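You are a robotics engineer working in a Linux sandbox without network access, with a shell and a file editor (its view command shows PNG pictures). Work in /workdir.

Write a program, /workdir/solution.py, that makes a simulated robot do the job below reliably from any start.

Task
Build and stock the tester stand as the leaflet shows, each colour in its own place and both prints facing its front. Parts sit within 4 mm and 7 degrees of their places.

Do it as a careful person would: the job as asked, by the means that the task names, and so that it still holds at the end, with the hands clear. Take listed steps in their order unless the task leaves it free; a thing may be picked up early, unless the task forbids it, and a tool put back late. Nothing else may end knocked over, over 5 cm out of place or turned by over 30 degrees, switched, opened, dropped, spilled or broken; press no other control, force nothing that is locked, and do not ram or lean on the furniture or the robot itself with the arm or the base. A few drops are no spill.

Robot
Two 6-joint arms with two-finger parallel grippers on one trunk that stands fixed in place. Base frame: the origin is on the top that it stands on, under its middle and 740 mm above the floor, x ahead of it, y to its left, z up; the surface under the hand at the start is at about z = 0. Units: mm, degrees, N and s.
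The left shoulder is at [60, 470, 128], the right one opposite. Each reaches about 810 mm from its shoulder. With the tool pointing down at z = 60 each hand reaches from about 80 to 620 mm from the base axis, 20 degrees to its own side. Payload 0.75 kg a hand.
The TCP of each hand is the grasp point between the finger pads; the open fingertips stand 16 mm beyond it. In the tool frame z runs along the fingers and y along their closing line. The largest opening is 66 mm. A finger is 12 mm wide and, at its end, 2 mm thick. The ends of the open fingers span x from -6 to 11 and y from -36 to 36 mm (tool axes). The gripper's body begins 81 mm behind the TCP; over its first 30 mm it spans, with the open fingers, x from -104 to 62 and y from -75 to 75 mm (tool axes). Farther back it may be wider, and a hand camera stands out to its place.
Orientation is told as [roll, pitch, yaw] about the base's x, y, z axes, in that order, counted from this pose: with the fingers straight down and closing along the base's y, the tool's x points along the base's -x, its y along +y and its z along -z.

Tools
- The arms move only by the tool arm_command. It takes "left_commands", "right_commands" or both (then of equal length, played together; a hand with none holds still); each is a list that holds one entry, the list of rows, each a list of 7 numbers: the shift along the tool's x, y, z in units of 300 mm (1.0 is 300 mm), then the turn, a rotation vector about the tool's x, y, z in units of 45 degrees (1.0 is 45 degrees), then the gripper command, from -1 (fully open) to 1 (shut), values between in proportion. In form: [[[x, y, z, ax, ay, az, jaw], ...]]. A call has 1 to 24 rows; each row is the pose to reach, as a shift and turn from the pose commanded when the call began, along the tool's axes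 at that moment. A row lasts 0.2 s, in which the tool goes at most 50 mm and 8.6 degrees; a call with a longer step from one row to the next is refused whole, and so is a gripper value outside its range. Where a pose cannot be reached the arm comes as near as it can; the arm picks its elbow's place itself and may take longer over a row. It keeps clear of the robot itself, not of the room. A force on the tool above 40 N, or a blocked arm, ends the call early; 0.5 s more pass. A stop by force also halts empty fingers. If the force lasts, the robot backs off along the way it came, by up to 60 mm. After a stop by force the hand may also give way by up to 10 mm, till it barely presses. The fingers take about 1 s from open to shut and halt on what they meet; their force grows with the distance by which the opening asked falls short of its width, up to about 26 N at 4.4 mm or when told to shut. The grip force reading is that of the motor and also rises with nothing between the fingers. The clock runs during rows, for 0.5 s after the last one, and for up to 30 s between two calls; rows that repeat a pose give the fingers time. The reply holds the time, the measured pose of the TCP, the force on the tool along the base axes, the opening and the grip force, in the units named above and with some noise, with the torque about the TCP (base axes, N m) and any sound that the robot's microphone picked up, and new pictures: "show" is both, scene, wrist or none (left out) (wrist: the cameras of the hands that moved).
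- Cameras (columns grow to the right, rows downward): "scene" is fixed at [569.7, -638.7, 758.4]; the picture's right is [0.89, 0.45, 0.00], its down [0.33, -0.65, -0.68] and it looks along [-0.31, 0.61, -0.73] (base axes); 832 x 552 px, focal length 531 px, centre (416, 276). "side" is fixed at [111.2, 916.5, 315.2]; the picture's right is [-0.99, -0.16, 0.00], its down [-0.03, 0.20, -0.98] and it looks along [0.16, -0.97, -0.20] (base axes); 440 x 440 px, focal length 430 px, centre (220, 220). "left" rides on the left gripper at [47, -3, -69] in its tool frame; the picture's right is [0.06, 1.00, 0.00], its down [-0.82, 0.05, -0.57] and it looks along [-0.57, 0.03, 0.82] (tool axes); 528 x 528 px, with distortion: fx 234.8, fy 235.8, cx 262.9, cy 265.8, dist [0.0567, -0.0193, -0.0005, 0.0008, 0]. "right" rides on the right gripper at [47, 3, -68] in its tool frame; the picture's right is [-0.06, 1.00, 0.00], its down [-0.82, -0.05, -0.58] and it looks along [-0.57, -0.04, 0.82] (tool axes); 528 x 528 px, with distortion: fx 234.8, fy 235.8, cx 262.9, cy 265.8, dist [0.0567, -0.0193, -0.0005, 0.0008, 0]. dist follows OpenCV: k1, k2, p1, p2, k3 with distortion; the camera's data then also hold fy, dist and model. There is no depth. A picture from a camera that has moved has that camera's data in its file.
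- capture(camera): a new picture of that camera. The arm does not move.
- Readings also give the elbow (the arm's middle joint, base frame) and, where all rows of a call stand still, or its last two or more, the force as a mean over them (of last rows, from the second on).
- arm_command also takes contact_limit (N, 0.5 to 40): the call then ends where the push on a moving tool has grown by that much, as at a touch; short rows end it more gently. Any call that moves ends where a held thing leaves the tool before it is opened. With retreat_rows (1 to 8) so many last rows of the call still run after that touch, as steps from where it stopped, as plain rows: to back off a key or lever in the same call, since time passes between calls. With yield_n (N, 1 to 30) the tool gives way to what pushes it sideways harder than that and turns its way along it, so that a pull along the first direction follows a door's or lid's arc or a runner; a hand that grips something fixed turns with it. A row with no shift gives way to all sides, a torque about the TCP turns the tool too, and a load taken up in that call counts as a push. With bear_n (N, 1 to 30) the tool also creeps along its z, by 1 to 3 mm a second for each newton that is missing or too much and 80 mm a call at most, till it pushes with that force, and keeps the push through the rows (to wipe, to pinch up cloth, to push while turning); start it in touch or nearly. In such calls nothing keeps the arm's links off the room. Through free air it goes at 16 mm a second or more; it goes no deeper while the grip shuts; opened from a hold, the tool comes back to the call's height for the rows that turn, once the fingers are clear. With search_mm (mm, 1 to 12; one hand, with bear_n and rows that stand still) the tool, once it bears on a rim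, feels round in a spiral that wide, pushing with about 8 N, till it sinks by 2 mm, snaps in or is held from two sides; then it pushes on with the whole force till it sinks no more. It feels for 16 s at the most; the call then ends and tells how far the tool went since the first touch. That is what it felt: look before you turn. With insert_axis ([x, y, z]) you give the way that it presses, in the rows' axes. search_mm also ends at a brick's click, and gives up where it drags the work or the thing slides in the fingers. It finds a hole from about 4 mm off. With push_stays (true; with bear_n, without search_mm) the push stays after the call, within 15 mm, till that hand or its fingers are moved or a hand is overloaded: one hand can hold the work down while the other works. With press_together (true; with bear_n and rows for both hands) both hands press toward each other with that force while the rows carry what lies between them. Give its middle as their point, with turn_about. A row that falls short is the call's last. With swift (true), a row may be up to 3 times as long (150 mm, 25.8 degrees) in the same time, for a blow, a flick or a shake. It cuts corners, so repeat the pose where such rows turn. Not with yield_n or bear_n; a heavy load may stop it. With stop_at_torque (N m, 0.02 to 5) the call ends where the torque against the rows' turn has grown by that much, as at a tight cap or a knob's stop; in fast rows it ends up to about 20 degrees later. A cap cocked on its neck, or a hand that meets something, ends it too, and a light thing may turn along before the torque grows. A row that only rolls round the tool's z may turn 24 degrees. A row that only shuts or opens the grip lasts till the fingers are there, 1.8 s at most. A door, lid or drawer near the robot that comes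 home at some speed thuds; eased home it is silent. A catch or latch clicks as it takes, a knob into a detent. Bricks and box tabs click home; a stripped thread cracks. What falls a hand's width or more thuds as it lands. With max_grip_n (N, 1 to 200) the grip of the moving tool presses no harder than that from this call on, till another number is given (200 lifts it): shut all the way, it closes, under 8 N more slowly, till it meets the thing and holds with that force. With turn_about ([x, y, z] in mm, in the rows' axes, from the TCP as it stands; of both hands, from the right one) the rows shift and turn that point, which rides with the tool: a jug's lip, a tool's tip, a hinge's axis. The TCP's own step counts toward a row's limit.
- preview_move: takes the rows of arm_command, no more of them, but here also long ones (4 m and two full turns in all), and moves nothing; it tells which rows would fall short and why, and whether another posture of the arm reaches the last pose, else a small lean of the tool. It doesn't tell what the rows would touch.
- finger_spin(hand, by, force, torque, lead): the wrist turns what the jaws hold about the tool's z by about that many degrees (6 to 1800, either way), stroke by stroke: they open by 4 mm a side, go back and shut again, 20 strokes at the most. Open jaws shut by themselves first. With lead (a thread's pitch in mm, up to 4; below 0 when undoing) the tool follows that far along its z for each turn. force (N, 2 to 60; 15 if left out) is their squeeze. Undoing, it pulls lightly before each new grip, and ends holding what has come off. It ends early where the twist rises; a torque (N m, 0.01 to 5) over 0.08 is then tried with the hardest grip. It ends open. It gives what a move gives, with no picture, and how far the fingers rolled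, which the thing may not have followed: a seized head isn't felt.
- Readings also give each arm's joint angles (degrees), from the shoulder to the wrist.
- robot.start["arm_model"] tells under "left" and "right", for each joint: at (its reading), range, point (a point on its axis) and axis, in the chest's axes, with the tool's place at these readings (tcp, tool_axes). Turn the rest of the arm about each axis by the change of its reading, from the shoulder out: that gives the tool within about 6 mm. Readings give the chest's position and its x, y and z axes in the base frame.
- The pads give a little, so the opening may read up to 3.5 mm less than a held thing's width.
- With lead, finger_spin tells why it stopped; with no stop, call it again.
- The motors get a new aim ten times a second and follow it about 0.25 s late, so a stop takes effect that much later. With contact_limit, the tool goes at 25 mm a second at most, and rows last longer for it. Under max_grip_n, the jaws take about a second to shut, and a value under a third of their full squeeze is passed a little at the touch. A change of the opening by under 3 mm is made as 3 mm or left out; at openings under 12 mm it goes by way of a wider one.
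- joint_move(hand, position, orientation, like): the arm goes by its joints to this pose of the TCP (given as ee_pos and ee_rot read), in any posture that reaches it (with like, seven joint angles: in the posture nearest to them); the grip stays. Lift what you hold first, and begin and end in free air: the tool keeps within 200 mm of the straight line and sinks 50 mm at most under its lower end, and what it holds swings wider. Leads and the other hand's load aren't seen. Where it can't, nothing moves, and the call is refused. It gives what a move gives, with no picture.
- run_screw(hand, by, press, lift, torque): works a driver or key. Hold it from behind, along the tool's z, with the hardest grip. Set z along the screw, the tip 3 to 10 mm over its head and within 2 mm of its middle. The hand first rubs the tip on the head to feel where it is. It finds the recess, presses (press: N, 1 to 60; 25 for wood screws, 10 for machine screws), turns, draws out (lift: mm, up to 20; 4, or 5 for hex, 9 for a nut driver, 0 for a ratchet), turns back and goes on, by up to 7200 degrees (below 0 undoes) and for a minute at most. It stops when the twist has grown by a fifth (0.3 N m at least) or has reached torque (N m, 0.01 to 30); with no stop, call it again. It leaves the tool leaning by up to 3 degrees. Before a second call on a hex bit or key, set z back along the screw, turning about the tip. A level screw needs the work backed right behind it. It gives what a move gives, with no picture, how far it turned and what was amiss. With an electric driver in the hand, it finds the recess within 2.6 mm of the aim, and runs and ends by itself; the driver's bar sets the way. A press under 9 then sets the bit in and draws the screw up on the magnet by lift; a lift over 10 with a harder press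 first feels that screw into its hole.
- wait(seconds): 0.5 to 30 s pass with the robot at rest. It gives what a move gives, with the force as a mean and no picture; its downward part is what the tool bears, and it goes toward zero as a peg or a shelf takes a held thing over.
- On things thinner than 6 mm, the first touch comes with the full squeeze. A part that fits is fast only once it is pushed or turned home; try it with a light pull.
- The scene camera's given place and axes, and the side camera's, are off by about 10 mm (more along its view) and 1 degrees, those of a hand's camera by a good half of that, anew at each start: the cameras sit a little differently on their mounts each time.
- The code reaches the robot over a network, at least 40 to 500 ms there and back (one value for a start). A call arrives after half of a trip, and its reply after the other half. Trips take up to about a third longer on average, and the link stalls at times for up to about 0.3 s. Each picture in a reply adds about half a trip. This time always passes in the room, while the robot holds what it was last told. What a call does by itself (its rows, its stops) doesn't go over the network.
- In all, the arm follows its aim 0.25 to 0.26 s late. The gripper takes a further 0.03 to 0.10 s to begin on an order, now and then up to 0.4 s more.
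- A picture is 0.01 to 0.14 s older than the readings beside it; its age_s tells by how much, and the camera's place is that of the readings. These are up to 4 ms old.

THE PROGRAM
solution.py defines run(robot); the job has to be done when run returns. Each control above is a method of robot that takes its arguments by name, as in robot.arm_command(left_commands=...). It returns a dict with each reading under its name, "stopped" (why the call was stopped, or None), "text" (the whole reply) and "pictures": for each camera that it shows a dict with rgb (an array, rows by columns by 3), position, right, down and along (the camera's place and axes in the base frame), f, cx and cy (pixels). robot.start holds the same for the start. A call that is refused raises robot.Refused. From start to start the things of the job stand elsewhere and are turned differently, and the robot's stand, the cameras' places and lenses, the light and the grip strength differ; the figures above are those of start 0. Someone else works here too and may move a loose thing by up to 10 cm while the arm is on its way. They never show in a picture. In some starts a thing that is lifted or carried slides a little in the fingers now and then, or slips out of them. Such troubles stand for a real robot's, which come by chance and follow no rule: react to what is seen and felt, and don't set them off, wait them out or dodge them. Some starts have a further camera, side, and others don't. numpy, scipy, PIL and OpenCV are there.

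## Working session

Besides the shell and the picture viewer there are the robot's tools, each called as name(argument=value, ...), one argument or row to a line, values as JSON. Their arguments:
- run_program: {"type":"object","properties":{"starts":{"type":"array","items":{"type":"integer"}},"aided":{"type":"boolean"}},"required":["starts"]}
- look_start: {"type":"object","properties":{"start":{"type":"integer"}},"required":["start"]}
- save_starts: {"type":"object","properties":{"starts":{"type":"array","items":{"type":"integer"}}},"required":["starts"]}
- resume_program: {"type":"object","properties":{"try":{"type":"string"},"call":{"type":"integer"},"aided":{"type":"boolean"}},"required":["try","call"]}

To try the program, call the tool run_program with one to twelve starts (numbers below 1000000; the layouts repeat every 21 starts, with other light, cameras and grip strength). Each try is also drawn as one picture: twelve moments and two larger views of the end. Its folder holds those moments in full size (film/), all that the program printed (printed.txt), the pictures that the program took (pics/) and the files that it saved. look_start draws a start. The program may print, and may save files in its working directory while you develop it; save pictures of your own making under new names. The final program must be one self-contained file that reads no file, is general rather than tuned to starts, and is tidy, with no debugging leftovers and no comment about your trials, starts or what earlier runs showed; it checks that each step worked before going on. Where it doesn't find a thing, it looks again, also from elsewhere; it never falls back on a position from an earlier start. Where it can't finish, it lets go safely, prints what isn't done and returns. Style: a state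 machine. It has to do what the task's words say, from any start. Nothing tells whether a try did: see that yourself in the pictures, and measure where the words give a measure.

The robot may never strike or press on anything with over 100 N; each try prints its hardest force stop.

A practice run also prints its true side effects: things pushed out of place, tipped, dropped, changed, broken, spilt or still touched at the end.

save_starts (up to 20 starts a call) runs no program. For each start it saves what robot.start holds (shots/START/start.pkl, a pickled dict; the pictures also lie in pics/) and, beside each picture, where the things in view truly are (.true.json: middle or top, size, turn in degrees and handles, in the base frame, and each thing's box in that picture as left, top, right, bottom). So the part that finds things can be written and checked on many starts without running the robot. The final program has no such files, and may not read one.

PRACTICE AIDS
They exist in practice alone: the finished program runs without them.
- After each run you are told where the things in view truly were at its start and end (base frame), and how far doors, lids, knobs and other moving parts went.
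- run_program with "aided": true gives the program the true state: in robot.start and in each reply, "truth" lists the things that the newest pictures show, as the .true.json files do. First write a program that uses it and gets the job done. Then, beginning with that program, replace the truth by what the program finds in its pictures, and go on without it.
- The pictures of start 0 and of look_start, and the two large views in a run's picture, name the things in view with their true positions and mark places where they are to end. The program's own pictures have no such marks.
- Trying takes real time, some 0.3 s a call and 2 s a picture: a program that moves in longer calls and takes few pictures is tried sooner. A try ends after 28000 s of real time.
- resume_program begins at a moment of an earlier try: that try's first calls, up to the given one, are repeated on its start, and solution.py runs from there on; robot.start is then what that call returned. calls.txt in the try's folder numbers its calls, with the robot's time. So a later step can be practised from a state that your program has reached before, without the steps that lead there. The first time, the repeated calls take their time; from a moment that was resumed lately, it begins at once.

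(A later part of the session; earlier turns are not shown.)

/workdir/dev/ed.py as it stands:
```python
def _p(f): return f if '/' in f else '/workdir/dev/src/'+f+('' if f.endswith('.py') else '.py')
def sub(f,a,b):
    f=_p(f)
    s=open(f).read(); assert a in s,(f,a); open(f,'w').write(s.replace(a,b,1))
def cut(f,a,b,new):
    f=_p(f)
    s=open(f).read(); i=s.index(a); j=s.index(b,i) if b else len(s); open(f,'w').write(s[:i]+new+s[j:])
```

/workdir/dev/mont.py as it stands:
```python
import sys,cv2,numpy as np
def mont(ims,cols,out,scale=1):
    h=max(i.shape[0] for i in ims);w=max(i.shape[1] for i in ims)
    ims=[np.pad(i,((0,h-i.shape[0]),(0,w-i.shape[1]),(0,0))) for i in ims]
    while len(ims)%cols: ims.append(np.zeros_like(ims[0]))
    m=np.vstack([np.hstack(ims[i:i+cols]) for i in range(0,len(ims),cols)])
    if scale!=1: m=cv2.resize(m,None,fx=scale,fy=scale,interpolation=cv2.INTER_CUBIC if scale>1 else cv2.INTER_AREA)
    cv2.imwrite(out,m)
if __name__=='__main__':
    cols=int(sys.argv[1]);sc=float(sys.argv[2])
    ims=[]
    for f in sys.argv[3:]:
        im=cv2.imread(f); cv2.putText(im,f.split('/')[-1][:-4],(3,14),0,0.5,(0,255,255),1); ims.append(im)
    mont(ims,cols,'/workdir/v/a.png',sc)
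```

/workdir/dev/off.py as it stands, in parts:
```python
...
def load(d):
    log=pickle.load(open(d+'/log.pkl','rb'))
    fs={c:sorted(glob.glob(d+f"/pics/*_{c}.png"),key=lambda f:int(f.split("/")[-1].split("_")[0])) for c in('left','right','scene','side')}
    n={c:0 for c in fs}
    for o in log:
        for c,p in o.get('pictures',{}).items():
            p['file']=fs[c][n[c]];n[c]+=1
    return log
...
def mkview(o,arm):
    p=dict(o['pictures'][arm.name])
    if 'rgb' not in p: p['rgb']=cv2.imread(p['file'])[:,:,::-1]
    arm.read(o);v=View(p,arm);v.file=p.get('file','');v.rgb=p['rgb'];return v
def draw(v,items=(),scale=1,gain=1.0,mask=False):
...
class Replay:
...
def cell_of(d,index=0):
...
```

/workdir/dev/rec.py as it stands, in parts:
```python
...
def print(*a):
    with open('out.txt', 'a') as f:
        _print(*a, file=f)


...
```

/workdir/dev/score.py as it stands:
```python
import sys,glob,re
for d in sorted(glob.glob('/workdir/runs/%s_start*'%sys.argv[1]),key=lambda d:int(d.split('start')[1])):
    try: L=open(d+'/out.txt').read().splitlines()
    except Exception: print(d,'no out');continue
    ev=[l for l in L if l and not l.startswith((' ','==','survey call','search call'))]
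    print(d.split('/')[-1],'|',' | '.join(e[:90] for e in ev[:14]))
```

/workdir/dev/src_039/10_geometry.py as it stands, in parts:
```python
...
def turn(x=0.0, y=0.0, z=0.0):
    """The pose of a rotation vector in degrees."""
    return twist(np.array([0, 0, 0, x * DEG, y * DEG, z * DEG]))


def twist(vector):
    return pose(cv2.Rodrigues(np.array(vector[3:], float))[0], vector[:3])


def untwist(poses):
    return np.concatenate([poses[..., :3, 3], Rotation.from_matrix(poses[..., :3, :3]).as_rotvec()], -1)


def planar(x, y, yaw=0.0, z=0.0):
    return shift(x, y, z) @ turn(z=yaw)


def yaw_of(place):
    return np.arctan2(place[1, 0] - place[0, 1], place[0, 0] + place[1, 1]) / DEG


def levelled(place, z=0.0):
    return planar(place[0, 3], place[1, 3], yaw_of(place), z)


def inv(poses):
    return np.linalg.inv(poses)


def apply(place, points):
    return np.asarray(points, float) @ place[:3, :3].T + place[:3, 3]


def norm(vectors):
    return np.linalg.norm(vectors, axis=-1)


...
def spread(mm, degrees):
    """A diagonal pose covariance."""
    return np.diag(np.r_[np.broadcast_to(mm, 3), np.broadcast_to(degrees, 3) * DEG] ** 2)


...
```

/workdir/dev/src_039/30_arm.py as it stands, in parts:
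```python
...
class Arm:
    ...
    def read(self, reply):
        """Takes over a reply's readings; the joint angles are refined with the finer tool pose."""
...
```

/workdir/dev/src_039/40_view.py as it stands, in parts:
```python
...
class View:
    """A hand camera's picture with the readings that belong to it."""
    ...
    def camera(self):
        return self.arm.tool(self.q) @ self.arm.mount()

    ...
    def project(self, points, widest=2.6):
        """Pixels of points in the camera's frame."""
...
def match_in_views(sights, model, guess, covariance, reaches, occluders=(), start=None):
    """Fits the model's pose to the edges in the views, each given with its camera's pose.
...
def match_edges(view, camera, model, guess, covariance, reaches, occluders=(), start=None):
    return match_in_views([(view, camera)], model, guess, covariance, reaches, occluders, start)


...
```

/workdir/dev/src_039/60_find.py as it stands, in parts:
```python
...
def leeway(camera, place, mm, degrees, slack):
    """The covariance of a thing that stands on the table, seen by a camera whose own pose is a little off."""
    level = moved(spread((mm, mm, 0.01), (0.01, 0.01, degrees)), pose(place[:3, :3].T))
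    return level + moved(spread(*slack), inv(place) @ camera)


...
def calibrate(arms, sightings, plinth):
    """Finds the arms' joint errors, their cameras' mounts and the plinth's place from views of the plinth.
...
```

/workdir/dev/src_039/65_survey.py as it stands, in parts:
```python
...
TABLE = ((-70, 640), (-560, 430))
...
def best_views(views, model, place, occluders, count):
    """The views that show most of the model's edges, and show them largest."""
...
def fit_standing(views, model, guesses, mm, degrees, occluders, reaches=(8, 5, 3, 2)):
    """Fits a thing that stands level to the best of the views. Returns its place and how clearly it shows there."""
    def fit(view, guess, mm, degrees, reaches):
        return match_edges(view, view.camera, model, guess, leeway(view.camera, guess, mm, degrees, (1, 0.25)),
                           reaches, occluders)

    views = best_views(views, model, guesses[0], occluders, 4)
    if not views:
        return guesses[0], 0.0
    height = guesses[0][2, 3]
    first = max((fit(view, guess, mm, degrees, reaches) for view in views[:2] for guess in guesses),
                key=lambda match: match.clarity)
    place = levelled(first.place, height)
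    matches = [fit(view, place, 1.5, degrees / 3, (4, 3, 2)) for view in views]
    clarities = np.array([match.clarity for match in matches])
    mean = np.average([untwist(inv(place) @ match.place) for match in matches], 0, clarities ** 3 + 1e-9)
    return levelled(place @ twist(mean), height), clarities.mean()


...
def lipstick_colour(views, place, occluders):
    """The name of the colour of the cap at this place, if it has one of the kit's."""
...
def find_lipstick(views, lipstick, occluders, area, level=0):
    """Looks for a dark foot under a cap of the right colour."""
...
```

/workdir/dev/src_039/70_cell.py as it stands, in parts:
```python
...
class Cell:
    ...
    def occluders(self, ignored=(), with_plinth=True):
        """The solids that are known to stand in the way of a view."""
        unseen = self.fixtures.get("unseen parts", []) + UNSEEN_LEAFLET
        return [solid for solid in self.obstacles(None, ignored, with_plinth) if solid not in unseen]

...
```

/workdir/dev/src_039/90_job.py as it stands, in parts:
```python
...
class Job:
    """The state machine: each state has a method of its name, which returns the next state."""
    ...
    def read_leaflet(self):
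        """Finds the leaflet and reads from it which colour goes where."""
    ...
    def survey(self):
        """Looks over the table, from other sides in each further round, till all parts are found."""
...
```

run_program(
  starts=[160,161,162,163,164,165,166,167,168,169,170,171],
)

```text
start 160: the program ran to its end; ended at 1154 s after 495 calls; force stops 0; side effects: none; picture: runs/039_start160/film.png
truly, at the start (base frame, mm): tester plinth middle [313.0, 9.0, 11.0], turned -90.0 degrees; side panel middle [266.0, 340.0, 38.0], turned -90.0 degrees; side panel middle [266.0, 260.0, 38.0], turned -90.0 degrees; header card middle [431.0, 300.0, 72.0], turned -90.0 degrees; front strip middle [356.0, 300.0, 22.0], turned -90.0 degrees; lipstick deck middle [468.0, -201.0, 17.0], turned -90.0 degrees; beige lipstick middle [391.0, -243.0, 37.0], turned -150.0 degrees; pink lipstick middle [450.0, -39.0, 37.0], turned 8.0 degrees; orange lipstick middle [169.0, -207.0, 37.0], turned -124.0 degrees; red lipstick middle [291.0, -309.0, 37.0], turned -67.0 degrees; purple lipstick middle [94.0, 30.0, 37.0], turned -50.0 degrees; brown lipstick middle [165.0, -2.0, 37.0], turned -144.0 degrees; green balm pot middle [404.0, -369.0, 14.0], turned 130.0 degrees; yellow balm pot middle [141.0, -315.0, 14.0], turned 53.0 degrees; blue balm pot middle [325.0, -412.0, 14.0], turned 26.0 degrees; wooden rest middle [468.0, -201.0, 7.0], turned -90.0 degrees
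truly, at the end (base frame, mm): tester plinth middle [314.0, 8.0, 11.0], turned -89.0 degrees; side panel middle [331.0, 112.0, 40.0], turned -89.0 degrees; side panel middle [334.0, -96.0, 40.0], turned 91.0 degrees; header card middle [380.0, 8.0, 74.0], turned -89.0 degrees; front strip middle [246.0, 7.0, 30.0], turned -89.0 degrees; lipstick deck middle [333.0, 9.0, 65.0], turned 91.0 degrees; beige lipstick middle [332.0, 87.0, 54.0], turned -89.0 degrees; pink lipstick middle [332.0, 56.0, 54.0], turned 91.0 degrees; orange lipstick middle [333.0, 25.0, 54.0], turned -89.0 degrees; red lipstick middle [333.0, -6.0, 54.0], turned 91.0 degrees; purple lipstick middle [334.0, -37.0, 54.0], turned -179.0 degrees; brown lipstick middle [333.0, -68.0, 54.0], turned 91.0 degrees; green balm pot middle [276.0, 76.0, 30.0], turned 116.0 degrees; yellow balm pot middle [276.0, 8.0, 30.0], turned 144.0 degrees; blue balm pot middle [278.0, -60.0, 30.0], turned 100.0 degrees; round overcap middle [256.0, 577.0, 15.0], turned -90.0 degrees
calls 496 pictures 125 cpu 127 t 1153.7

start 161: the program ran to its end; ended at 1307 s after 543 calls; force stops 0; side effects: none; picture: runs/039_start161/film.png
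truly, at the start (base frame, mm): tester plinth middle [213.0, 106.0, 11.0], turned 179.0 degrees; side panel middle [166.0, 340.0, 38.0], turned -90.0 degrees; side panel middle [166.0, 260.0, 38.0], turned -90.0 degrees; header card middle [331.0, 300.0, 72.0], turned -90.0 degrees; front strip middle [256.0, 300.0, 22.0], turned -90.0 degrees; lipstick deck middle [339.0, -198.0, 17.0], turned -85.0 degrees; beige lipstick middle [237.0, -258.0, 37.0], turned 17.0 degrees; pink lipstick middle [230.0, -23.0, 37.0], turned 39.0 degrees; orange lipstick middle [189.0, -75.0, 37.0], turned -77.0 degrees; red lipstick middle [114.0, -70.0, 37.0], turned 47.0 degrees; purple lipstick middle [320.0, -8.0, 37.0], turned 21.0 degrees; brown lipstick middle [438.0, -204.0, 37.0], turned 135.0 degrees; green balm pot middle [390.0, 60.0, 14.0], turned -162.0 degrees; yellow balm pot middle [303.0, -383.0, 14.0], turned 166.0 degrees; blue balm pot middle [198.0, -314.0, 14.0], turned 152.0 degrees; wooden rest middle [339.0, -198.0, 7.0], turned -85.0 degrees
truly, at the end (base frame, mm): tester plinth middle [214.0, 106.0, 11.0], turned 179.0 degrees; side panel middle [317.0, 87.0, 40.0], turned 179.0 degrees; side panel middle [109.0, 90.0, 40.0], turned -1.0 degrees; header card middle [212.0, 43.0, 74.0], turned 179.0 degrees; front strip middle [215.0, 174.0, 30.0], turned 179.0 degrees; lipstick deck middle [214.0, 89.0, 65.0], turned 0.0 degrees; beige lipstick middle [291.0, 88.0, 54.0], turned 179.0 degrees; pink lipstick middle [259.0, 88.0, 54.0], turned 89.0 degrees; orange lipstick middle [229.0, 88.0, 54.0], turned -91.0 degrees; red lipstick middle [198.0, 88.0, 54.0], turned -91.0 degrees; purple lipstick middle [167.0, 89.0, 54.0], turned -91.0 degrees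; brown lipstick middle [137.0, 90.0, 54.0], turned -91.0 degrees; green balm pot middle [283.0, 143.0, 30.0], turned -28.0 degrees; yellow balm pot middle [215.0, 144.0, 30.0], turned 53.0 degrees; blue balm pot middle [146.0, 145.0, 30.0], turned 118.0 degrees; round overcap middle [268.0, 582.0, 15.0], turned -90.0 degrees
calls 544 pictures 132 cpu 259 t 1307.3

start 162: the program ran to its end; ended at 1117 s after 517 calls; force stops 0; side effects: none; picture: runs/039_start162/film.png
truly, at the start (base frame, mm): tester plinth middle [182.0, -24.0, 11.0], turned -70.0 degrees; side panel middle [216.0, 290.0, 38.0], turned -90.0 degrees; side panel middle [216.0, 210.0, 38.0], turned -90.0 degrees; header card middle [381.0, 250.0, 72.0], turned -90.0 degrees; front strip middle [306.0, 250.0, 22.0], turned -90.0 degrees; lipstick deck middle [382.0, -248.0, 17.0], turned -85.0 degrees; beige lipstick middle [97.0, -238.0, 37.0], turned -55.0 degrees; pink lipstick middle [524.0, -338.0, 37.0], turned 80.0 degrees; orange lipstick middle [403.0, -74.0, 37.0], turned 117.0 degrees; red lipstick middle [388.0, 39.0, 37.0], turned 129.0 degrees; purple lipstick middle [244.0, -228.0, 37.0], turned -89.0 degrees; brown lipstick middle [311.0, -235.0, 37.0], turned 5.0 degrees; green balm pot middle [343.0, -55.0, 14.0], turned 65.0 degrees; yellow balm pot middle [312.0, -413.0, 14.0], turned 66.0 degrees; blue balm pot middle [162.0, -238.0, 14.0], turned 56.0 degrees; wooden rest middle [382.0, -248.0, 7.0], turned -85.0 degrees
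truly, at the end (base frame, mm): tester plinth middle [182.0, -25.0, 11.0], turned -70.0 degrees; side panel middle [162.0, 79.0, 40.0], turned -70.0 degrees; side panel middle [234.0, -116.0, 40.0], turned 110.0 degrees; header card middle [242.0, -3.0, 74.0], turned -70.0 degrees; front strip middle [118.0, -48.0, 30.0], turned -70.0 degrees; lipstick deck middle [198.0, -18.0, 65.0], turned -70.0 degrees; beige lipstick middle [172.0, 55.0, 54.0], turned 110.0 degrees; pink lipstick middle [182.0, 26.0, 54.0], turned 110.0 degrees; orange lipstick middle [193.0, -3.0, 54.0], turned 110.0 degrees; red lipstick middle [203.0, -34.0, 54.0], turned -160.0 degrees; purple lipstick middle [215.0, -62.0, 54.0], turned -160.0 degrees; brown lipstick middle [225.0, -91.0, 54.0], turned 21.0 degrees; green balm pot middle [123.0, 27.0, 30.0], turned -65.0 degrees; yellow balm pot middle [146.0, -37.0, 30.0], turned 162.0 degrees; blue balm pot middle [171.0, -101.0, 30.0], turned 92.0 degrees; round overcap middle [262.0, 531.0, 15.0], turned -90.0 degrees
calls 518 pictures 128 cpu 145 t 1116.9

start 163: the program ran to its end; ended at 1085 s after 462 calls; force stops 0; side effects: none; picture: runs/039_start163/film.png
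truly, at the start (base frame, mm): tester plinth middle [288.0, 5.0, 11.0], turned -87.0 degrees; side panel middle [266.0, 290.0, 38.0], turned -90.0 degrees; side panel middle [266.0, 210.0, 38.0], turned -90.0 degrees; header card middle [431.0, 250.0, 72.0], turned -90.0 degrees; front strip middle [356.0, 250.0, 22.0], turned -90.0 degrees; lipstick deck middle [428.0, -225.0, 17.0], turned -94.0 degrees; beige lipstick middle [195.0, -323.0, 37.0], turned 148.0 degrees; pink lipstick middle [267.0, -282.0, 37.0], turned 91.0 degrees; orange lipstick middle [299.0, -339.0, 37.0], turned 54.0 degrees; red lipstick middle [443.0, -74.0, 37.0], turned -167.0 degrees; purple lipstick middle [229.0, -220.0, 37.0], turned -161.0 degrees; brown lipstick middle [583.0, -262.0, 37.0], turned 78.0 degrees; green balm pot middle [243.0, -162.0, 14.0], turned 106.0 degrees; yellow balm pot middle [460.0, -410.0, 14.0], turned 24.0 degrees; blue balm pot middle [304.0, -201.0, 14.0], turned -177.0 degrees; wooden rest middle [428.0, -225.0, 7.0], turned -94.0 degrees
truly, at the end (base frame, mm): tester plinth middle [288.0, 5.0, 11.0], turned -86.0 degrees; side panel middle [300.0, 110.0, 40.0], turned -86.0 degrees; side panel middle [312.0, -97.0, 40.0], turned 94.0 degrees; header card middle [352.0, 9.0, 74.0], turned -86.0 degrees; front strip middle [220.0, 1.0, 30.0], turned -87.0 degrees; lipstick deck middle [306.0, 6.0, 65.0], turned -87.0 degrees; beige lipstick middle [302.0, 85.0, 54.0], turned -177.0 degrees; pink lipstick middle [304.0, 54.0, 54.0], turned 3.0 degrees; orange lipstick middle [305.0, 22.0, 54.0], turned 93.0 degrees; red lipstick middle [307.0, -9.0, 54.0], turned 93.0 degrees; purple lipstick middle [309.0, -40.0, 54.0], turned -177.0 degrees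; brown lipstick middle [310.0, -70.0, 54.0], turned -87.0 degrees; green balm pot middle [246.0, 71.0, 30.0], turned 34.0 degrees; yellow balm pot middle [250.0, 4.0, 30.0], turned 116.0 degrees; blue balm pot middle [255.0, -64.0, 30.0], turned -145.0 degrees; round overcap middle [256.0, 527.0, 15.0], turned -90.0 degrees
calls 463 pictures 123 cpu 147 t 1085.4

start 164: the program ran to its end; ended at 1141 s after 485 calls; force stops 0; side effects: none; picture: runs/039_start164/film.png
truly, at the start (base frame, mm): tester plinth middle [292.0, 41.0, 11.0], turned -92.0 degrees; side panel middle [266.0, 340.0, 38.0], turned -90.0 degrees; side panel middle [266.0, 260.0, 38.0], turned -90.0 degrees; header card middle [431.0, 300.0, 72.0], turned -90.0 degrees; front strip middle [356.0, 300.0, 22.0], turned -90.0 degrees; lipstick deck middle [460.0, -141.0, 17.0], turned -95.0 degrees; beige lipstick middle [388.0, -257.0, 37.0], turned -119.0 degrees; pink lipstick middle [434.0, -316.0, 37.0], turned -148.0 degrees; orange lipstick middle [277.0, -286.0, 37.0], turned 58.0 degrees; red lipstick middle [362.0, -192.0, 37.0], turned -91.0 degrees; purple lipstick middle [108.0, -96.0, 37.0], turned 150.0 degrees; brown lipstick middle [106.0, -52.0, 37.0], turned 118.0 degrees; green balm pot middle [120.0, -288.0, 14.0], turned -41.0 degrees; yellow balm pot middle [291.0, -166.0, 14.0], turned 42.0 degrees; blue balm pot middle [259.0, -349.0, 14.0], turned 34.0 degrees; wooden rest middle [460.0, -141.0, 7.0], turned -95.0 degrees
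truly, at the end (base frame, mm): tester plinth middle [293.0, 40.0, 11.0], turned -92.0 degrees; side panel middle [314.0, 144.0, 40.0], turned -92.0 degrees; side panel middle [307.0, -64.0, 40.0], turned 88.0 degrees; header card middle [359.0, 37.0, 74.0], turned -92.0 degrees; front strip middle [225.0, 43.0, 30.0], turned -92.0 degrees; lipstick deck middle [311.0, 40.0, 65.0], turned 88.0 degrees; beige lipstick middle [313.0, 118.0, 54.0], turned 88.0 degrees; pink lipstick middle [313.0, 87.0, 54.0], turned -92.0 degrees; orange lipstick middle [312.0, 56.0, 54.0], turned 178.0 degrees; red lipstick middle [311.0, 25.0, 54.0], turned 88.0 degrees; purple lipstick middle [309.0, -6.0, 54.0], turned 178.0 degrees; brown lipstick middle [307.0, -37.0, 54.0], turned -92.0 degrees; green balm pot middle [256.0, 110.0, 30.0], turned 30.0 degrees; yellow balm pot middle [255.0, 41.0, 30.0], turned 86.0 degrees; blue balm pot middle [253.0, -26.0, 30.0], turned 91.0 degrees; round overcap middle [256.0, 577.0, 15.0], turned -90.0 degrees
calls 486 pictures 127 cpu 128 t 1141.4

start 165: the program ran to its end; ended at 1163 s after 513 calls; force stops 0; side effects: none; picture: runs/039_start165/film.png
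truly, at the start (base frame, mm): tester plinth middle [311.0, 40.0, 11.0], turned -90.0 degrees; side panel middle [266.0, 340.0, 38.0], turned -90.0 degrees; side panel middle [266.0, 260.0, 38.0], turned -90.0 degrees; header card middle [431.0, 300.0, 72.0], turned -90.0 degrees; front strip middle [356.0, 300.0, 22.0], turned -90.0 degrees; lipstick deck middle [443.0, -190.0, 17.0], turned -94.0 degrees; beige lipstick middle [202.0, -73.0, 37.0], turned 81.0 degrees; pink lipstick middle [244.0, -309.0, 37.0], turned -147.0 degrees; orange lipstick middle [199.0, 16.0, 37.0], turned -112.0 degrees; red lipstick middle [404.0, -369.0, 37.0], turned 66.0 degrees; purple lipstick middle [467.0, -13.0, 37.0], turned 46.0 degrees; brown lipstick middle [465.0, 146.0, 37.0], turned -47.0 degrees; green balm pot middle [537.0, -259.0, 14.0], turned 48.0 degrees; yellow balm pot middle [183.0, -302.0, 14.0], turned -16.0 degrees; blue balm pot middle [141.0, -103.0, 14.0], turned 44.0 degrees; wooden rest middle [443.0, -190.0, 7.0], turned -94.0 degrees
truly, at the end (base frame, mm): tester plinth middle [310.0, 41.0, 11.0], turned -90.0 degrees; side panel middle [328.0, 145.0, 40.0], turned -90.0 degrees; side panel middle [328.0, -63.0, 40.0], turned 90.0 degrees; header card middle [376.0, 41.0, 74.0], turned -90.0 degrees; front strip middle [242.0, 41.0, 30.0], turned -90.0 degrees; lipstick deck middle [329.0, 41.0, 65.0], turned 90.0 degrees; beige lipstick middle [328.0, 119.0, 54.0], turned 90.0 degrees; pink lipstick middle [328.0, 88.0, 54.0], turned -90.0 degrees; orange lipstick middle [328.0, 56.0, 54.0], turned -90.0 degrees; red lipstick middle [329.0, 26.0, 54.0], turned -90.0 degrees; purple lipstick middle [329.0, -5.0, 54.0], turned 90.0 degrees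; brown lipstick middle [329.0, -37.0, 54.0], turned -90.0 degrees; green balm pot middle [273.0, 110.0, 30.0], turned 49.0 degrees; yellow balm pot middle [272.0, 42.0, 30.0], turned 18.0 degrees; blue balm pot middle [273.0, -28.0, 30.0], turned -3.0 degrees; round overcap middle [256.0, 577.0, 15.0], turned -90.0 degrees
calls 514 pictures 127 cpu 130 t 1163.1

start 166: the program ran to its end; ended at 1127 s after 497 calls; force stops 0; side effects: none; picture: runs/039_start166/film.png
truly, at the start (base frame, mm): tester plinth middle [258.0, 54.0, 11.0], turned 93.0 degrees; side panel middle [216.0, 340.0, 38.0], turned -90.0 degrees; side panel middle [216.0, 260.0, 38.0], turned -90.0 degrees; header card middle [381.0, 300.0, 72.0], turned -90.0 degrees; front strip middle [306.0, 300.0, 22.0], turned -90.0 degrees; lipstick deck middle [409.0, -214.0, 17.0], turned -78.0 degrees; beige lipstick middle [324.0, -120.0, 37.0], turned 147.0 degrees; pink lipstick middle [410.0, 71.0, 37.0], turned -100.0 degrees; orange lipstick middle [116.0, 43.0, 37.0], turned -13.0 degrees; red lipstick middle [437.0, 11.0, 37.0], turned 56.0 degrees; purple lipstick middle [378.0, -31.0, 37.0], turned -38.0 degrees; brown lipstick middle [306.0, -261.0, 37.0], turned -13.0 degrees; green balm pot middle [117.0, -23.0, 14.0], turned -159.0 degrees; yellow balm pot middle [105.0, -308.0, 14.0], turned 45.0 degrees; blue balm pot middle [257.0, -345.0, 14.0], turned -134.0 degrees; wooden rest middle [409.0, -214.0, 7.0], turned -78.0 degrees
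truly, at the end (base frame, mm): tester plinth middle [258.0, 54.0, 11.0], turned 93.0 degrees; side panel middle [245.0, -51.0, 40.0], turned -87.0 degrees; side panel middle [235.0, 157.0, 40.0], turned -87.0 degrees; header card middle [194.0, 51.0, 74.0], turned 93.0 degrees; front strip middle [326.0, 57.0, 30.0], turned 93.0 degrees; lipstick deck middle [241.0, 53.0, 65.0], turned -87.0 degrees; beige lipstick middle [245.0, -25.0, 54.0], turned -177.0 degrees; pink lipstick middle [243.0, 6.0, 54.0], turned -177.0 degrees; orange lipstick middle [242.0, 37.0, 54.0], turned -87.0 degrees; red lipstick middle [240.0, 68.0, 54.0], turned 3.0 degrees; purple lipstick middle [239.0, 99.0, 54.0], turned -87.0 degrees; brown lipstick middle [237.0, 131.0, 54.0], turned -87.0 degrees; green balm pot middle [299.0, -12.0, 30.0], turned -111.0 degrees; yellow balm pot middle [295.0, 56.0, 30.0], turned -59.0 degrees; blue balm pot middle [293.0, 123.0, 30.0], turned -115.0 degrees; round overcap middle [262.0, 581.0, 15.0], turned -90.0 degrees
calls 498 pictures 128 cpu 172 t 1126.7

start 167: the program ran to its end; ended at 1118 s after 498 calls; force stops 0; side effects: none; picture: runs/039_start167/film.png
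truly, at the start (base frame, mm): tester plinth middle [363.0, 11.0, 11.0], turned -86.0 degrees; side panel middle [216.0, 290.0, 38.0], turned -90.0 degrees; side panel middle [216.0, 210.0, 38.0], turned -90.0 degrees; header card middle [381.0, 250.0, 72.0], turned -90.0 degrees; front strip middle [306.0, 250.0, 22.0], turned -90.0 degrees; lipstick deck middle [401.0, -245.0, 17.0], turned -90.0 degrees; beige lipstick middle [286.0, -282.0, 37.0], turned 87.0 degrees; pink lipstick middle [202.0, -17.0, 37.0], turned 47.0 degrees; orange lipstick middle [250.0, 22.0, 37.0], turned 37.0 degrees; red lipstick middle [7.0, -235.0, 37.0], turned 173.0 degrees; purple lipstick middle [240.0, -127.0, 37.0], turned -3.0 degrees; brown lipstick middle [193.0, -303.0, 37.0], turned 50.0 degrees; green balm pot middle [232.0, -379.0, 14.0], turned -53.0 degrees; yellow balm pot middle [195.0, -180.0, 14.0], turned 108.0 degrees; blue balm pot middle [326.0, -360.0, 14.0], turned 153.0 degrees; leaflet middle [569.0, -35.0, 133.0], turned -90.0 degrees
truly, at the end (base frame, mm): tester plinth middle [362.0, 11.0, 11.0], turned -86.0 degrees; side panel middle [373.0, 116.0, 40.0], turned 94.0 degrees; side panel middle [388.0, -91.0, 40.0], turned 94.0 degrees; header card middle [429.0, 16.0, 74.0], turned -86.0 degrees; front strip middle [295.0, 6.0, 30.0], turned -86.0 degrees; lipstick deck middle [381.0, 12.0, 65.0], turned 94.0 degrees; beige lipstick middle [376.0, 91.0, 54.0], turned 4.0 degrees; pink lipstick middle [378.0, 59.0, 54.0], turned 94.0 degrees; orange lipstick middle [380.0, 28.0, 54.0], turned -86.0 degrees; red lipstick middle [382.0, -2.0, 54.0], turned -176.0 degrees; purple lipstick middle [384.0, -35.0, 54.0], turned 94.0 degrees; brown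 lipstick middle [387.0, -64.0, 54.0], turned 4.0 degrees; green balm pot middle [320.0, 77.0, 30.0], turned 176.0 degrees; yellow balm pot middle [325.0, 9.0, 30.0], turned 112.0 degrees; blue balm pot middle [330.0, -59.0, 30.0], turned -143.0 degrees; round overcap middle [262.0, 531.0, 15.0], turned -90.0 degrees
calls 499 pictures 128 cpu 133 t 1118.1

start 168: the program ran to its end; ended at 1397 s after 613 calls; force stops 0; side effects: none; picture: runs/039_start168/film.png
truly, at the start (base frame, mm): tester plinth middle [319.0, 80.0, 11.0], turned 166.0 degrees; side panel middle [266.0, 340.0, 38.0], turned -90.0 degrees; side panel middle [266.0, 260.0, 38.0], turned -90.0 degrees; header card middle [431.0, 300.0, 72.0], turned -90.0 degrees; front strip middle [356.0, 300.0, 22.0], turned -90.0 degrees; lipstick deck middle [430.0, -257.0, 17.0], turned -105.0 degrees; beige lipstick middle [410.0, -76.0, 37.0], turned 106.0 degrees; pink lipstick middle [154.0, -94.0, 37.0], turned -122.0 degrees; orange lipstick middle [129.0, -136.0, 37.0], turned -53.0 degrees; red lipstick middle [88.0, -274.0, 37.0], turned -135.0 degrees; purple lipstick middle [69.0, -180.0, 37.0], turned -110.0 degrees; brown lipstick middle [221.0, -180.0, 37.0], turned 126.0 degrees; green balm pot middle [584.0, -211.0, 14.0], turned -85.0 degrees; yellow balm pot middle [258.0, -325.0, 14.0], turned 178.0 degrees; blue balm pot middle [314.0, -121.0, 14.0], turned -85.0 degrees; leaflet middle [611.0, 113.0, 133.0], turned -93.0 degrees
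truly, at the end (base frame, mm): tester plinth middle [323.0, 82.0, 11.0], turned 167.0 degrees; side panel middle [218.0, 88.0, 40.0], turned -13.0 degrees; side panel middle [420.0, 41.0, 40.0], turned 167.0 degrees; header card middle [308.0, 19.0, 74.0], turned 167.0 degrees; front strip middle [339.0, 147.0, 30.0], turned 167.0 degrees; lipstick deck middle [319.0, 65.0, 65.0], turned -13.0 degrees; beige lipstick middle [394.0, 46.0, 54.0], turned 167.0 degrees; pink lipstick middle [364.0, 54.0, 54.0], turned 167.0 degrees; orange lipstick middle [335.0, 61.0, 54.0], turned -103.0 degrees; red lipstick middle [304.0, 68.0, 54.0], turned -13.0 degrees; purple lipstick middle [272.0, 75.0, 54.0], turned 167.0 degrees; brown lipstick middle [242.0, 83.0, 54.0], turned -13.0 degrees; green balm pot middle [398.0, 103.0, 30.0], turned 40.0 degrees; yellow balm pot middle [332.0, 118.0, 30.0], turned 91.0 degrees; blue balm pot middle [265.0, 133.0, 30.0], turned -97.0 degrees; round overcap middle [256.0, 577.0, 15.0], turned -90.0 degrees
calls 614 pictures 142 cpu 221 t 1396.9

start 169: the program ran to its end; ended at 1211 s after 467 calls; force stops 0; side effects: none; picture: runs/039_start169/film.png
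truly, at the start (base frame, mm): tester plinth middle [275.0, 40.0, 11.0], turned -13.0 degrees; side panel middle [166.0, 340.0, 38.0], turned -90.0 degrees; side panel middle [166.0, 260.0, 38.0], turned -90.0 degrees; header card middle [331.0, 300.0, 72.0], turned -90.0 degrees; front strip middle [256.0, 300.0, 22.0], turned -90.0 degrees; lipstick deck middle [361.0, -197.0, 17.0], turned -89.0 degrees; beige lipstick middle [188.0, -279.0, 37.0], turned 98.0 degrees; pink lipstick middle [278.0, -224.0, 37.0], turned -51.0 degrees; orange lipstick middle [227.0, -307.0, 37.0], turned 58.0 degrees; red lipstick middle [103.0, 58.0, 37.0], turned 70.0 degrees; purple lipstick middle [71.0, -131.0, 37.0], turned -102.0 degrees; brown lipstick middle [162.0, -88.0, 37.0], turned 88.0 degrees; green balm pot middle [454.0, -348.0, 14.0], turned 123.0 degrees; yellow balm pot middle [141.0, -186.0, 14.0], turned -1.0 degrees; blue balm pot middle [309.0, -386.0, 14.0], turned -37.0 degrees; wooden rest middle [361.0, -197.0, 7.0], turned -89.0 degrees
truly, at the end (base frame, mm): tester plinth middle [274.0, 41.0, 11.0], turned -13.0 degrees; side panel middle [380.0, 34.0, 40.0], turned -13.0 degrees; side panel middle [177.0, 82.0, 40.0], turned 167.0 degrees; header card middle [289.0, 100.0, 74.0], turned -13.0 degrees; front strip middle [259.0, -26.0, 30.0], turned -13.0 degrees; lipstick deck middle [279.0, 58.0, 65.0], turned -13.0 degrees; beige lipstick middle [203.0, 76.0, 54.0], turned -103.0 degrees; pink lipstick middle [234.0, 69.0, 54.0], turned -13.0 degrees; orange lipstick middle [264.0, 62.0, 54.0], turned -103.0 degrees; red lipstick middle [294.0, 54.0, 54.0], turned 167.0 degrees; purple lipstick middle [324.0, 47.0, 54.0], turned 79.0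 degrees; brown lipstick middle [355.0, 39.0, 54.0], turned 167.0 degrees; green balm pot middle [200.0, 19.0, 30.0], turned -175.0 degrees; yellow balm pot middle [266.0, 4.0, 30.0], turned 61.0 degrees; blue balm pot middle [333.0, -12.0, 30.0], turned -65.0 degrees; round overcap middle [268.0, 582.0, 15.0], turned -90.0 degrees
calls 468 pictures 122 cpu 129 t 1210.6

start 170: the program ran to its end; ended at 1039 s after 473 calls; force stops 0; side effects: none; picture: runs/039_start170/film.png
truly, at the start (base frame, mm): tester plinth middle [329.0, 58.0, 11.0], turned -94.0 degrees; side panel middle [266.0, 340.0, 38.0], turned -90.0 degrees; side panel middle [266.0, 260.0, 38.0], turned -90.0 degrees; header card middle [431.0, 300.0, 72.0], turned -90.0 degrees; front strip middle [356.0, 300.0, 22.0], turned -90.0 degrees; lipstick deck middle [438.0, -210.0, 17.0], turned -91.0 degrees; beige lipstick middle [442.0, 26.0, 37.0], turned -160.0 degrees; pink lipstick middle [143.0, 142.0, 37.0], turned 25.0 degrees; orange lipstick middle [215.0, 165.0, 37.0], turned 22.0 degrees; red lipstick middle [477.0, 148.0, 37.0], turned 103.0 degrees; purple lipstick middle [286.0, -135.0, 37.0], turned 88.0 degrees; brown lipstick middle [159.0, 40.0, 37.0], turned -118.0 degrees; green balm pot middle [304.0, -327.0, 14.0], turned -167.0 degrees; yellow balm pot middle [515.0, -366.0, 14.0], turned 15.0 degrees; blue balm pot middle [292.0, -396.0, 14.0], turned -65.0 degrees; wooden rest middle [438.0, -210.0, 7.0], turned -91.0 degrees
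truly, at the end (base frame, mm): tester plinth middle [329.0, 56.0, 11.0], turned -94.0 degrees; side panel middle [354.0, 159.0, 40.0], turned -94.0 degrees; side panel middle [340.0, -49.0, 40.0], turned 86.0 degrees; header card middle [393.0, 52.0, 74.0], turned -94.0 degrees; front strip middle [261.0, 61.0, 30.0], turned -94.0 degrees; lipstick deck middle [347.0, 55.0, 65.0], turned -93.0 degrees; beige lipstick middle [352.0, 132.0, 54.0], turned -4.0 degrees; pink lipstick middle [350.0, 102.0, 54.0], turned -94.0 degrees; orange lipstick middle [348.0, 70.0, 54.0], turned 86.0 degrees; red lipstick middle [346.0, 40.0, 54.0], turned 86.0 degrees; purple lipstick middle [345.0, 9.0, 54.0], turned 87.0 degrees; brown lipstick middle [343.0, -22.0, 54.0], turned -93.0 degrees; green balm pot middle [296.0, 127.0, 30.0], turned 70.0 degrees; yellow balm pot middle [291.0, 60.0, 30.0], turned -3.0 degrees; blue balm pot middle [287.0, -8.0, 30.0], turned -173.0 degrees; round overcap middle [256.0, 577.0, 15.0], turned -90.0 degrees
calls 474 pictures 122 cpu 133 t 1038.8

start 171: the program ran to its end; ended at 1193 s after 498 calls; force stops 0; side effects: none; picture: runs/039_start171/film.png
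truly, at the start (base frame, mm): tester plinth middle [360.0, -1.0, 11.0], turned -19.0 degrees; side panel middle [266.0, 290.0, 38.0], turned -90.0 degrees; side panel middle [266.0, 210.0, 38.0], turned -90.0 degrees; header card middle [431.0, 250.0, 72.0], turned -90.0 degrees; front strip middle [356.0, 250.0, 22.0], turned -90.0 degrees; lipstick deck middle [454.0, -267.0, 17.0], turned -85.0 degrees; beige lipstick middle [345.0, -189.0, 37.0], turned -158.0 degrees; pink lipstick middle [298.0, -274.0, 37.0], turned -11.0 degrees; orange lipstick middle [238.0, -468.0, 37.0], turned -129.0 degrees; red lipstick middle [174.0, 37.0, 37.0], turned -169.0 degrees; purple lipstick middle [294.0, -156.0, 37.0], turned 98.0 degrees; brown lipstick middle [119.0, -155.0, 37.0], turned -173.0 degrees; green balm pot middle [550.0, -425.0, 14.0], turned -110.0 degrees; yellow balm pot middle [288.0, -220.0, 14.0], turned 116.0 degrees; blue balm pot middle [241.0, -317.0, 14.0], turned -65.0 degrees; wooden rest middle [454.0, -267.0, 7.0], turned -85.0 degrees
truly, at the end (base frame, mm): tester plinth middle [361.0, -2.0, 11.0], turned -19.0 degrees; side panel middle [269.0, 49.0, 40.0], turned -19.0 degrees; side panel middle [465.0, -19.0, 40.0], turned -19.0 degrees; header card middle [382.0, 58.0, 74.0], turned -19.0 degrees; front strip middle [339.0, -67.0, 30.0], turned -19.0 degrees; lipstick deck middle [368.0, 15.0, 65.0], turned -19.0 degrees; beige lipstick middle [294.0, 41.0, 54.0], turned -109.0 degrees; pink lipstick middle [324.0, 31.0, 54.0], turned 161.0 degrees; orange lipstick middle [354.0, 21.0, 54.0], turned -19.0 degrees; red lipstick middle [382.0, 10.0, 54.0], turned -109.0 degrees; purple lipstick middle [412.0, -1.0, 54.0], turned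 161.0 degrees; brown lipstick middle [441.0, -9.0, 54.0], turned -109.0 degrees; green balm pot middle [285.0, -15.0, 30.0], turned -54.0 degrees; yellow balm pot middle [349.0, -37.0, 30.0], turned 142.0 degrees; blue balm pot middle [414.0, -59.0, 30.0], turned -39.0 degrees; round overcap middle [256.0, 527.0, 15.0], turned -90.0 degrees
calls 499 pictures 124 cpu 119 t 1192.7
```

```bash
cd /workdir && python dev/score.py 039 | cut -c1-260; cat > dev/t_149.py <<'E'
exec(open('/workdir/dev/off.py').read())
_V=View.__init__
def _vi(s,p,a): _V(s,p,a);s.rgb=p["rgb"]
View.__init__=_vi
r=Replay('runs/038_start149');j=Job(r);j.calibrate();j.read_leaflet()
try: j.survey()
except Setback as e: print(e)
views=j.views;occ=j.cell.occluders();lip=[p for p in j.cell.parts if p.colour=='beige'][0]
_fs=fit_standing
def fit_standing(views,model,guesses,*a):
    r=_fs(views,model,guesses,*a);print(guesses[0][:2,3],r[0][:2,3],round(yaw_of(r[0])),'%.2f'%r[1],lipstick_colour(views,r[0],occ));return r
print(find_lipstick(views,lip,occ,TABLE))
pl=planar(431,26.5,-160)
ims=[]
for v in best_views(views,lip.edges,pl,occ,4):
    m=match_edges(v,v.camera,lip.edges,pl,leeway(v.camera,pl,5,15,(1,.25)),(8,5,3,2),occ)
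    print(m.place[:2,3],round(yaw_of(m.place)),m.clarity,m.count,norm(v.camera[:3,3]-pl[:3,3]))
    u=v.project(apply(inv(v.camera)@pl,np.array([[0,0,37.]])))[0]
    im=draw(v,[(lip.edges,m.place)],3)
    ims.append(np.pad(im,((180,180),(180,180),(0,0)))[int(u[1]*3):int(u[1]*3)+360,int(u[0]*3):int(u[0]*3)+360])
cv2.imwrite('/tmp/a.png',np.hstack(ims))
E
python dev/t_149.py
```

```text
039_start160 | The tester stand is built and stocked.
039_start161 | insert: the green balm pot has stopped 5 mm above its seat | The tester stand is built and stocked.
039_start162 | The tester stand is built and stocked.
039_start163 | The tester stand is built and stocked.
039_start164 | approach: the green balm pot is not where it was | The tester stand is built and stocked.
039_start165 | approach: the blue balm pot is not where it was | The tester stand is built and stocked.
039_start166 | The tester stand is built and stocked.
039_start167 | The tester stand is built and stocked.
039_start168 | survey: not found yet: red lipstick | The tester stand is built and stocked.
039_start169 | The tester stand is built and stocked.
039_start170 | The tester stand is built and stocked.
039_start171 | insert: the header card has stopped 5 mm above its seat | The tester stand is built and stocked.
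not found yet: beige lipstick
[425.  28.] [429.08  27.13] 23 0.44 beige
[143. 124.] [141.01 126.16] 35 0.33 beige
[509. 142.] [505.92 140.9 ] 3 0.32 beige
[167.  31.] [164.18  28.1 ] 42 0.26 beige
[ 494. -560.] [ 503.94 -561.67] 90 0.25 beige
[ 467. -254.] [ 468.48 -252.27] 44 0.26 beige
[ 470. -128.] [ 473.15 -130.17] -5 0.26 beige
[ 386. -557.] [ 383.69 -566.71] 31 0.24 None
None
[431.6  28.3] -160 0.5837663361199824 165 242.80535437717626
[430.96  28.05] -166 0.3212037853368165 147 244.55739040934952
[432.5   27.93] -160 0.5781406292859532 165 293.59509625350665
[431.7  28.4] -158 0.6140010519746212 114 300.2451412025953
```

View /tmp/a.png

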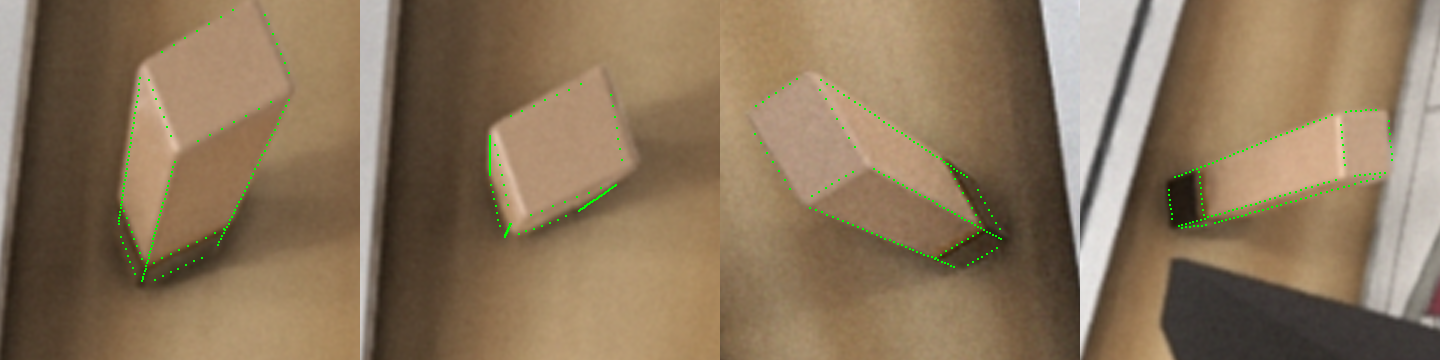

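```bash
cd /workdir && grep -n "fit_standing(" dev/src/*.py | cut -c1-150; cat > dev/t_fit.py <<'E'
exec(open('/workdir/dev/off.py').read())
def variant(mode,views, model, guesses, mm, degrees, occluders, reaches=(8, 5, 3, 2)):
    def fit(view, guess, mm, degrees, reaches):
        return match_edges(view, view.camera, model, guess, leeway(view.camera, guess, mm, degrees, (1, 0.25)), reaches, occluders)
    views = best_views(views, model, guesses[0], occluders, 4)
    if not views: return guesses[0], 0.0,0.0
    height = guesses[0][2, 3]
    if mode==2:
        first=max((match_in_views([(v,v.camera) for v in views],model,g,spread((mm,mm,0.5),(0.2,0.2,degrees)),reaches,occluders) for g in guesses),key=lambda m:m.clarity)
    else: first = max((fit(view, guess, mm, degrees, reaches) for view in views[:2 if mode==0 else 4] for guess in guesses), key=lambda match: match.clarity)
    place = levelled(first.place, height)
    matches = [fit(view, place, 1.5, degrees / 3, (4, 3, 2)) for view in views]
    c = np.array([match.clarity for match in matches])
    mean = np.average([untwist(inv(place) @ match.place) for match in matches], 0, c ** 3 + 1e-9)
    return levelled(place @ twist(mean), height), c.mean(), np.median(c)
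rng=np.random.default_rng(0)
def one(d):
    if d.endswith('149'):
        r=Replay(d);j=Job(r);j.calibrate();j.read_leaflet()
        try: j.survey()
        except Setback: pass
        c=j.cell;views=j.views;[p for p in c.parts if p.colour=='beige'][0].place=planar(431.8,28.2,-160)
    else:
        c,log,notes=cell_of(d);arms=c.arms
        views=[mkview(o,a) for o in log if o['tag'] in('calibrate','read_leaflet','survey') for a in arms if a.name in o['pictures']][:34]
    b=[p for p in c.parts if p.colour=='beige'][0];occ=c.occluders((b,));out=[]
    for k in range(6):
        a=rng.uniform(0,7);r=(6.5,6.5,6.5,6.5,30,45)[k]
        g=planar(*b.place[:2,3]+r*np.array([np.cos(a),np.sin(a)]))
        res=[variant(m,views,b.edges,[g@turn(z=y) for y in (0,30,60)],5,15,occ) for m in range(3)]
        out.append([(norm(p[:2,3]-b.place[:2,3]),c1,c2) for p,c1,c2 in res])
    pickle.dump(np.array(out),open('/tmp/fit/'+d[5:]+'.pkl','wb'))
for d in sys.argv[1:]: one(d)
E
mkdir -p /tmp/fit; export OMP_NUM_THREADS=1 OPENBLAS_NUM_THREADS=1; time (ls -d runs/03[89]_start* | xargs -P2 -n6 python dev/t_fit.py); python - <<'E'
import glob,pickle,numpy as np
np.set_printoptions(precision=2,suppress=True,linewidth=200)
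A=np.array([pickle.load(open(f,'rb')) for f in sorted(glob.glob('/tmp/fit/*'))])
for m in range(3):
    t=A[:,:4,m].reshape(-1,3);f=A[:,4:,m].reshape(-1,3)
    print(m,'off>2:',(t[:,0]>2).sum(),'of',len(t),'mean low',np.sort(t[:,1])[:6],'median low',np.sort(t[:,2])[:6],'false',np.sort(f[:,1])[-3:],np.sort(f[:,2])[-3:])
print(A[1,:4])
E
```

```text
dev/src/65_survey.py:79:def fit_standing(views, model, guesses, mm, degrees, occluders, reaches=(8, 5, 3, 2)):
dev/src/65_survey.py:114:    return clearest(fit_standing(views, stocked_rack_edges, [guess @ planar(x, 0, yaw) for x in (0, 12, -12)], 10, 4,
dev/src/65_survey.py:134:    return clearest(fit_standing(views, Part("deck", DECK).edges, [shift(z=REST_HEIGHT) @ guess],
dev/src/65_survey.py:143:    return clearest(fit_standing(views, model, [guess @ planar(0, y, yaw) for y in (0, 14, -14)],
dev/src/65_survey.py:183:    return clearest(fit_standing(views, pot.edges, [shift(z=level) @ guess], 5, 0.1, occluders)
dev/src/65_survey.py:206:        place, clarity = fit_standing(views, lipstick.edges, guesses, 5, 15, occluders)
dev/src/67_fallen.py:173:        finds = [clearest([fit_standing(views, part.edges, [part.home], 1.5, 1, occluders, (4, 3, 2))])]
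0 off>2: 1 of 96 mean low [0.36 0.52 0.54 0.57 0.57 0.57] median low [0.33 0.54 0.54 0.57 0.57 0.58] false [0.3  0.37 0.42] [0.33 0.38 0.44]
1 off>2: 0 of 96 mean low [0.54 0.54 0.55 0.55 0.56 0.57] median low [0.55 0.57 0.57 0.57 0.57 0.57] false [0.34 0.42 0.49] [0.33 0.44 0.51]
2 off>2: 0 of 96 mean low [0.5  0.54 0.56 0.57 0.57 0.57] median low [0.49 0.56 0.56 0.57 0.57 0.58] false [0.31 0.33 0.42] [0.3  0.32 0.38]
[[[0.56 0.6  0.61]
  [1.03 0.55 0.61]
  [0.46 0.59 0.6 ]]

 [[0.51 0.6  0.6 ]
  [1.13 0.55 0.61]
  [0.47 0.59 0.6 ]]

 [[1.99 0.54 0.54]
  [0.98 0.54 0.61]
  [0.57 0.59 0.6 ]]

 [[3.31 0.36 0.33]
  [0.1  0.54 0.55]
  [0.13 0.54 0.56]]]
real	2m59.640s
user	4m51.892s
sys	0m11.276s
```

```bash
cd /workdir && python - <<'E'
import glob,pickle,numpy as np
np.set_printoptions(precision=2,suppress=True,linewidth=200)
for f in sorted(glob.glob('/tmp/fit/*')):
    A=pickle.load(open(f,'rb'))
    if A[4:,:,1].max()>0.36: print(f,A[4:].reshape(2,-1))
exec(open('dev/ed.py').read())
sub('65_survey','for view in views[:2] for guess in guesses),','for view in views for guess in guesses),')
E
python dev/t_149.py | head -3; sed -n 1,400p runs/039_start161/out.txt | grep -n -B8 -A12 "insert: the green" | cut -c1-200;  grep -n -B8 -A10 "insert: the header" runs/039_start171/out.txt | cut -c1-200
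```

```text
/tmp/fit/038_start148.pkl [[47.41  0.42  0.44 47.41  0.42  0.44 29.34  0.25  0.26]
 [43.03  0.24  0.23 40.56  0.25  0.22 41.8   0.24  0.23]]
/tmp/fit/039_start163.pkl [[22.57  0.37  0.38  9.1   0.49  0.51 17.39  0.42  0.38]
 [42.41  0.24  0.25 46.93  0.29  0.28 44.8   0.26  0.23]]
None
124- pre [ 0.1  -0.4  -0.21 -0.01] 0.63 58
125- grasp gap 38.5 [ 0.65 -0.29 -0.11]
126- hand [ 0.5  -0.05 -5.74  0.07 -0.09  0.04] 0.44 44 gap 38.5
127- plinth [-0.07 -0.6  -0.33 -0.38  0.13  0.25] 0.78 109
128- hand [ 0.17 -0.07 -5.36  0.09  0.    0.01] 0.38 44 gap 38.5
129- plinth [ 0.05 -0.25 -0.05 -0.39 -0.   -0.05] 0.74 64
130- hover 4 calls [-1.53  0.25 12.22 -0.    1.24  0.19] mouth [0. 0.]
131- sink 4.7(-0.2,0.1) 4.4(-1.4,0.4) 4.5(-1.5,0.2) 4.6(-2.5,0.2) 4.7(-2.6,0.1)
132:insert: the green balm pot has stopped 5 mm above its seat
133- hand [ 0.42 -0.03 -5.38  0.11 -0.15  0.03] 0.46 44 gap 38.5
134- plinth [-0.78  0.51 -0.24 -0.39  0.18 -0.2 ] 0.80 111
135- hand [ 0.48 -0.21 -0.14  0.07 -0.17  0.02] 0.39 44 gap 38.5
136- plinth [ 0.18  0.36 -0.17 -0.28  0.04  0.  ] 0.75 70
137- hover 5 calls [-1.98  0.49 11.66  0.16  1.19  0.07] mouth [0. 0.]
138- sink 0.5(1.3,-0.1) -0.9(-0.9,0.1)
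139- plinth [ 0.63  0.51 -0.15 -0.26 -0.08  0.13] 0.81 113
140- seated [-0.78  0.07  0.12 -0.92  0.25  0.01] 0.69 60
141-  cpu choose 47
142-== yellow balm pot right cost 0.1 tilt 10 [ 0.  0. 15.] RELAY call 381
143- pre [ 2.44 -0.66 -0.5   4.58] 0.78 60
144- pre [-0.4  -0.21 -1.58 -0.01] 0.75 60
163- pre [ 0.05 -0.09 -0.25 -0.05] 0.80 88
164- grasp gap 3.0 [-0.66  0.09 -0.1 ]
165- hand [-3.56 -0.63 -2.35 -0.26  1.96  0.02] 0.62 117 gap 3.0
166- plinth [-0.23 -0.55 -1.1  -0.89  0.14 -0.21] 0.76 286
167- hand [-0.09 -0.05 -1.78 -0.04 -0.    0.04] 0.53 119 gap 3.0
168- plinth [-0.18  0.16 -0.95 -0.68 -0.02  0.15] 0.76 273
169- hover 6 calls [ 2.81 -1.93 23.4  -0.64 -1.01  0.08] mouth [4.31 0.  ]
170- sink 15.6(3.1,0.0) 14.9(-0.7,0.8) 9.9(-0.9,0.3) 4.6(-0.3,-1.2) 4.6(1.1,-3.4) 4.7(2.0,-3.4) 4.7(2.5,-3.0) 4.7(2.6,-5.8) 4.9(3.5,-5.1)
171:insert: the header card has stopped 5 mm above its seat
172- hand [-2.72  0.1  -3.18  0.1   1.36 -0.09] 0.59 117 gap 3.0
173- plinth [ 0.53 -0.1  -1.36 -0.78  0.1  -0.09] 0.75 285
174- hand [ 0.04 -0.01 -0.96 -0.05  0.15  0.07] 0.54 119 gap 3.0
175- plinth [ 0.03  0.04 -0.77 -0.73  0.03  0.1 ] 0.77 285
176- hover 7 calls [ 2.52 -1.9  24.1  -0.75 -0.62  0.07] mouth [4.31 0.  ]
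177- sink 15.4(3.4,-0.4) 15.6(-0.5,0.2) 11.5(-0.9,0.3) 5.3(-0.5,-0.9) 2.4(1.4,-2.4) 2.3(1.8,-2.4) 2.4(2.1,-2.5) 2.4(2.5,-3.3) 2.5(3.0,-3.9) 2.4(3.1,-4.0)
178- plinth [ 0.1   0.81 -0.   -0.16  0.13 -0.26] 0.75 193
179- seated [ 0.54  0.04 -0.5   0.5   0.02  0.31] 0.75 88
180-== front strip left cost 1.5 tilt 10 [-34.   0.  22.] seat call 463
181- pre [ 0.13 -1.22 -0.45 -0.05] 0.92 60Traceback (most recent call last):
  File "/workdir/dev/t_149.py", line 21, in <module>
    cv2.imwrite('/tmp/a.png',np.hstack(ims))
                             ~~~~~~~~~^^^^^
    return _nx.concatenate(arrs, 1, dtype=dtype, casting=casting)
           ~~~~~~~~~~~~~~~^^^^^^^^^^^^^^^^^^^^^^^^^^^^^^^^^^^^^^^
ValueError: need at least one array to concatenate
```

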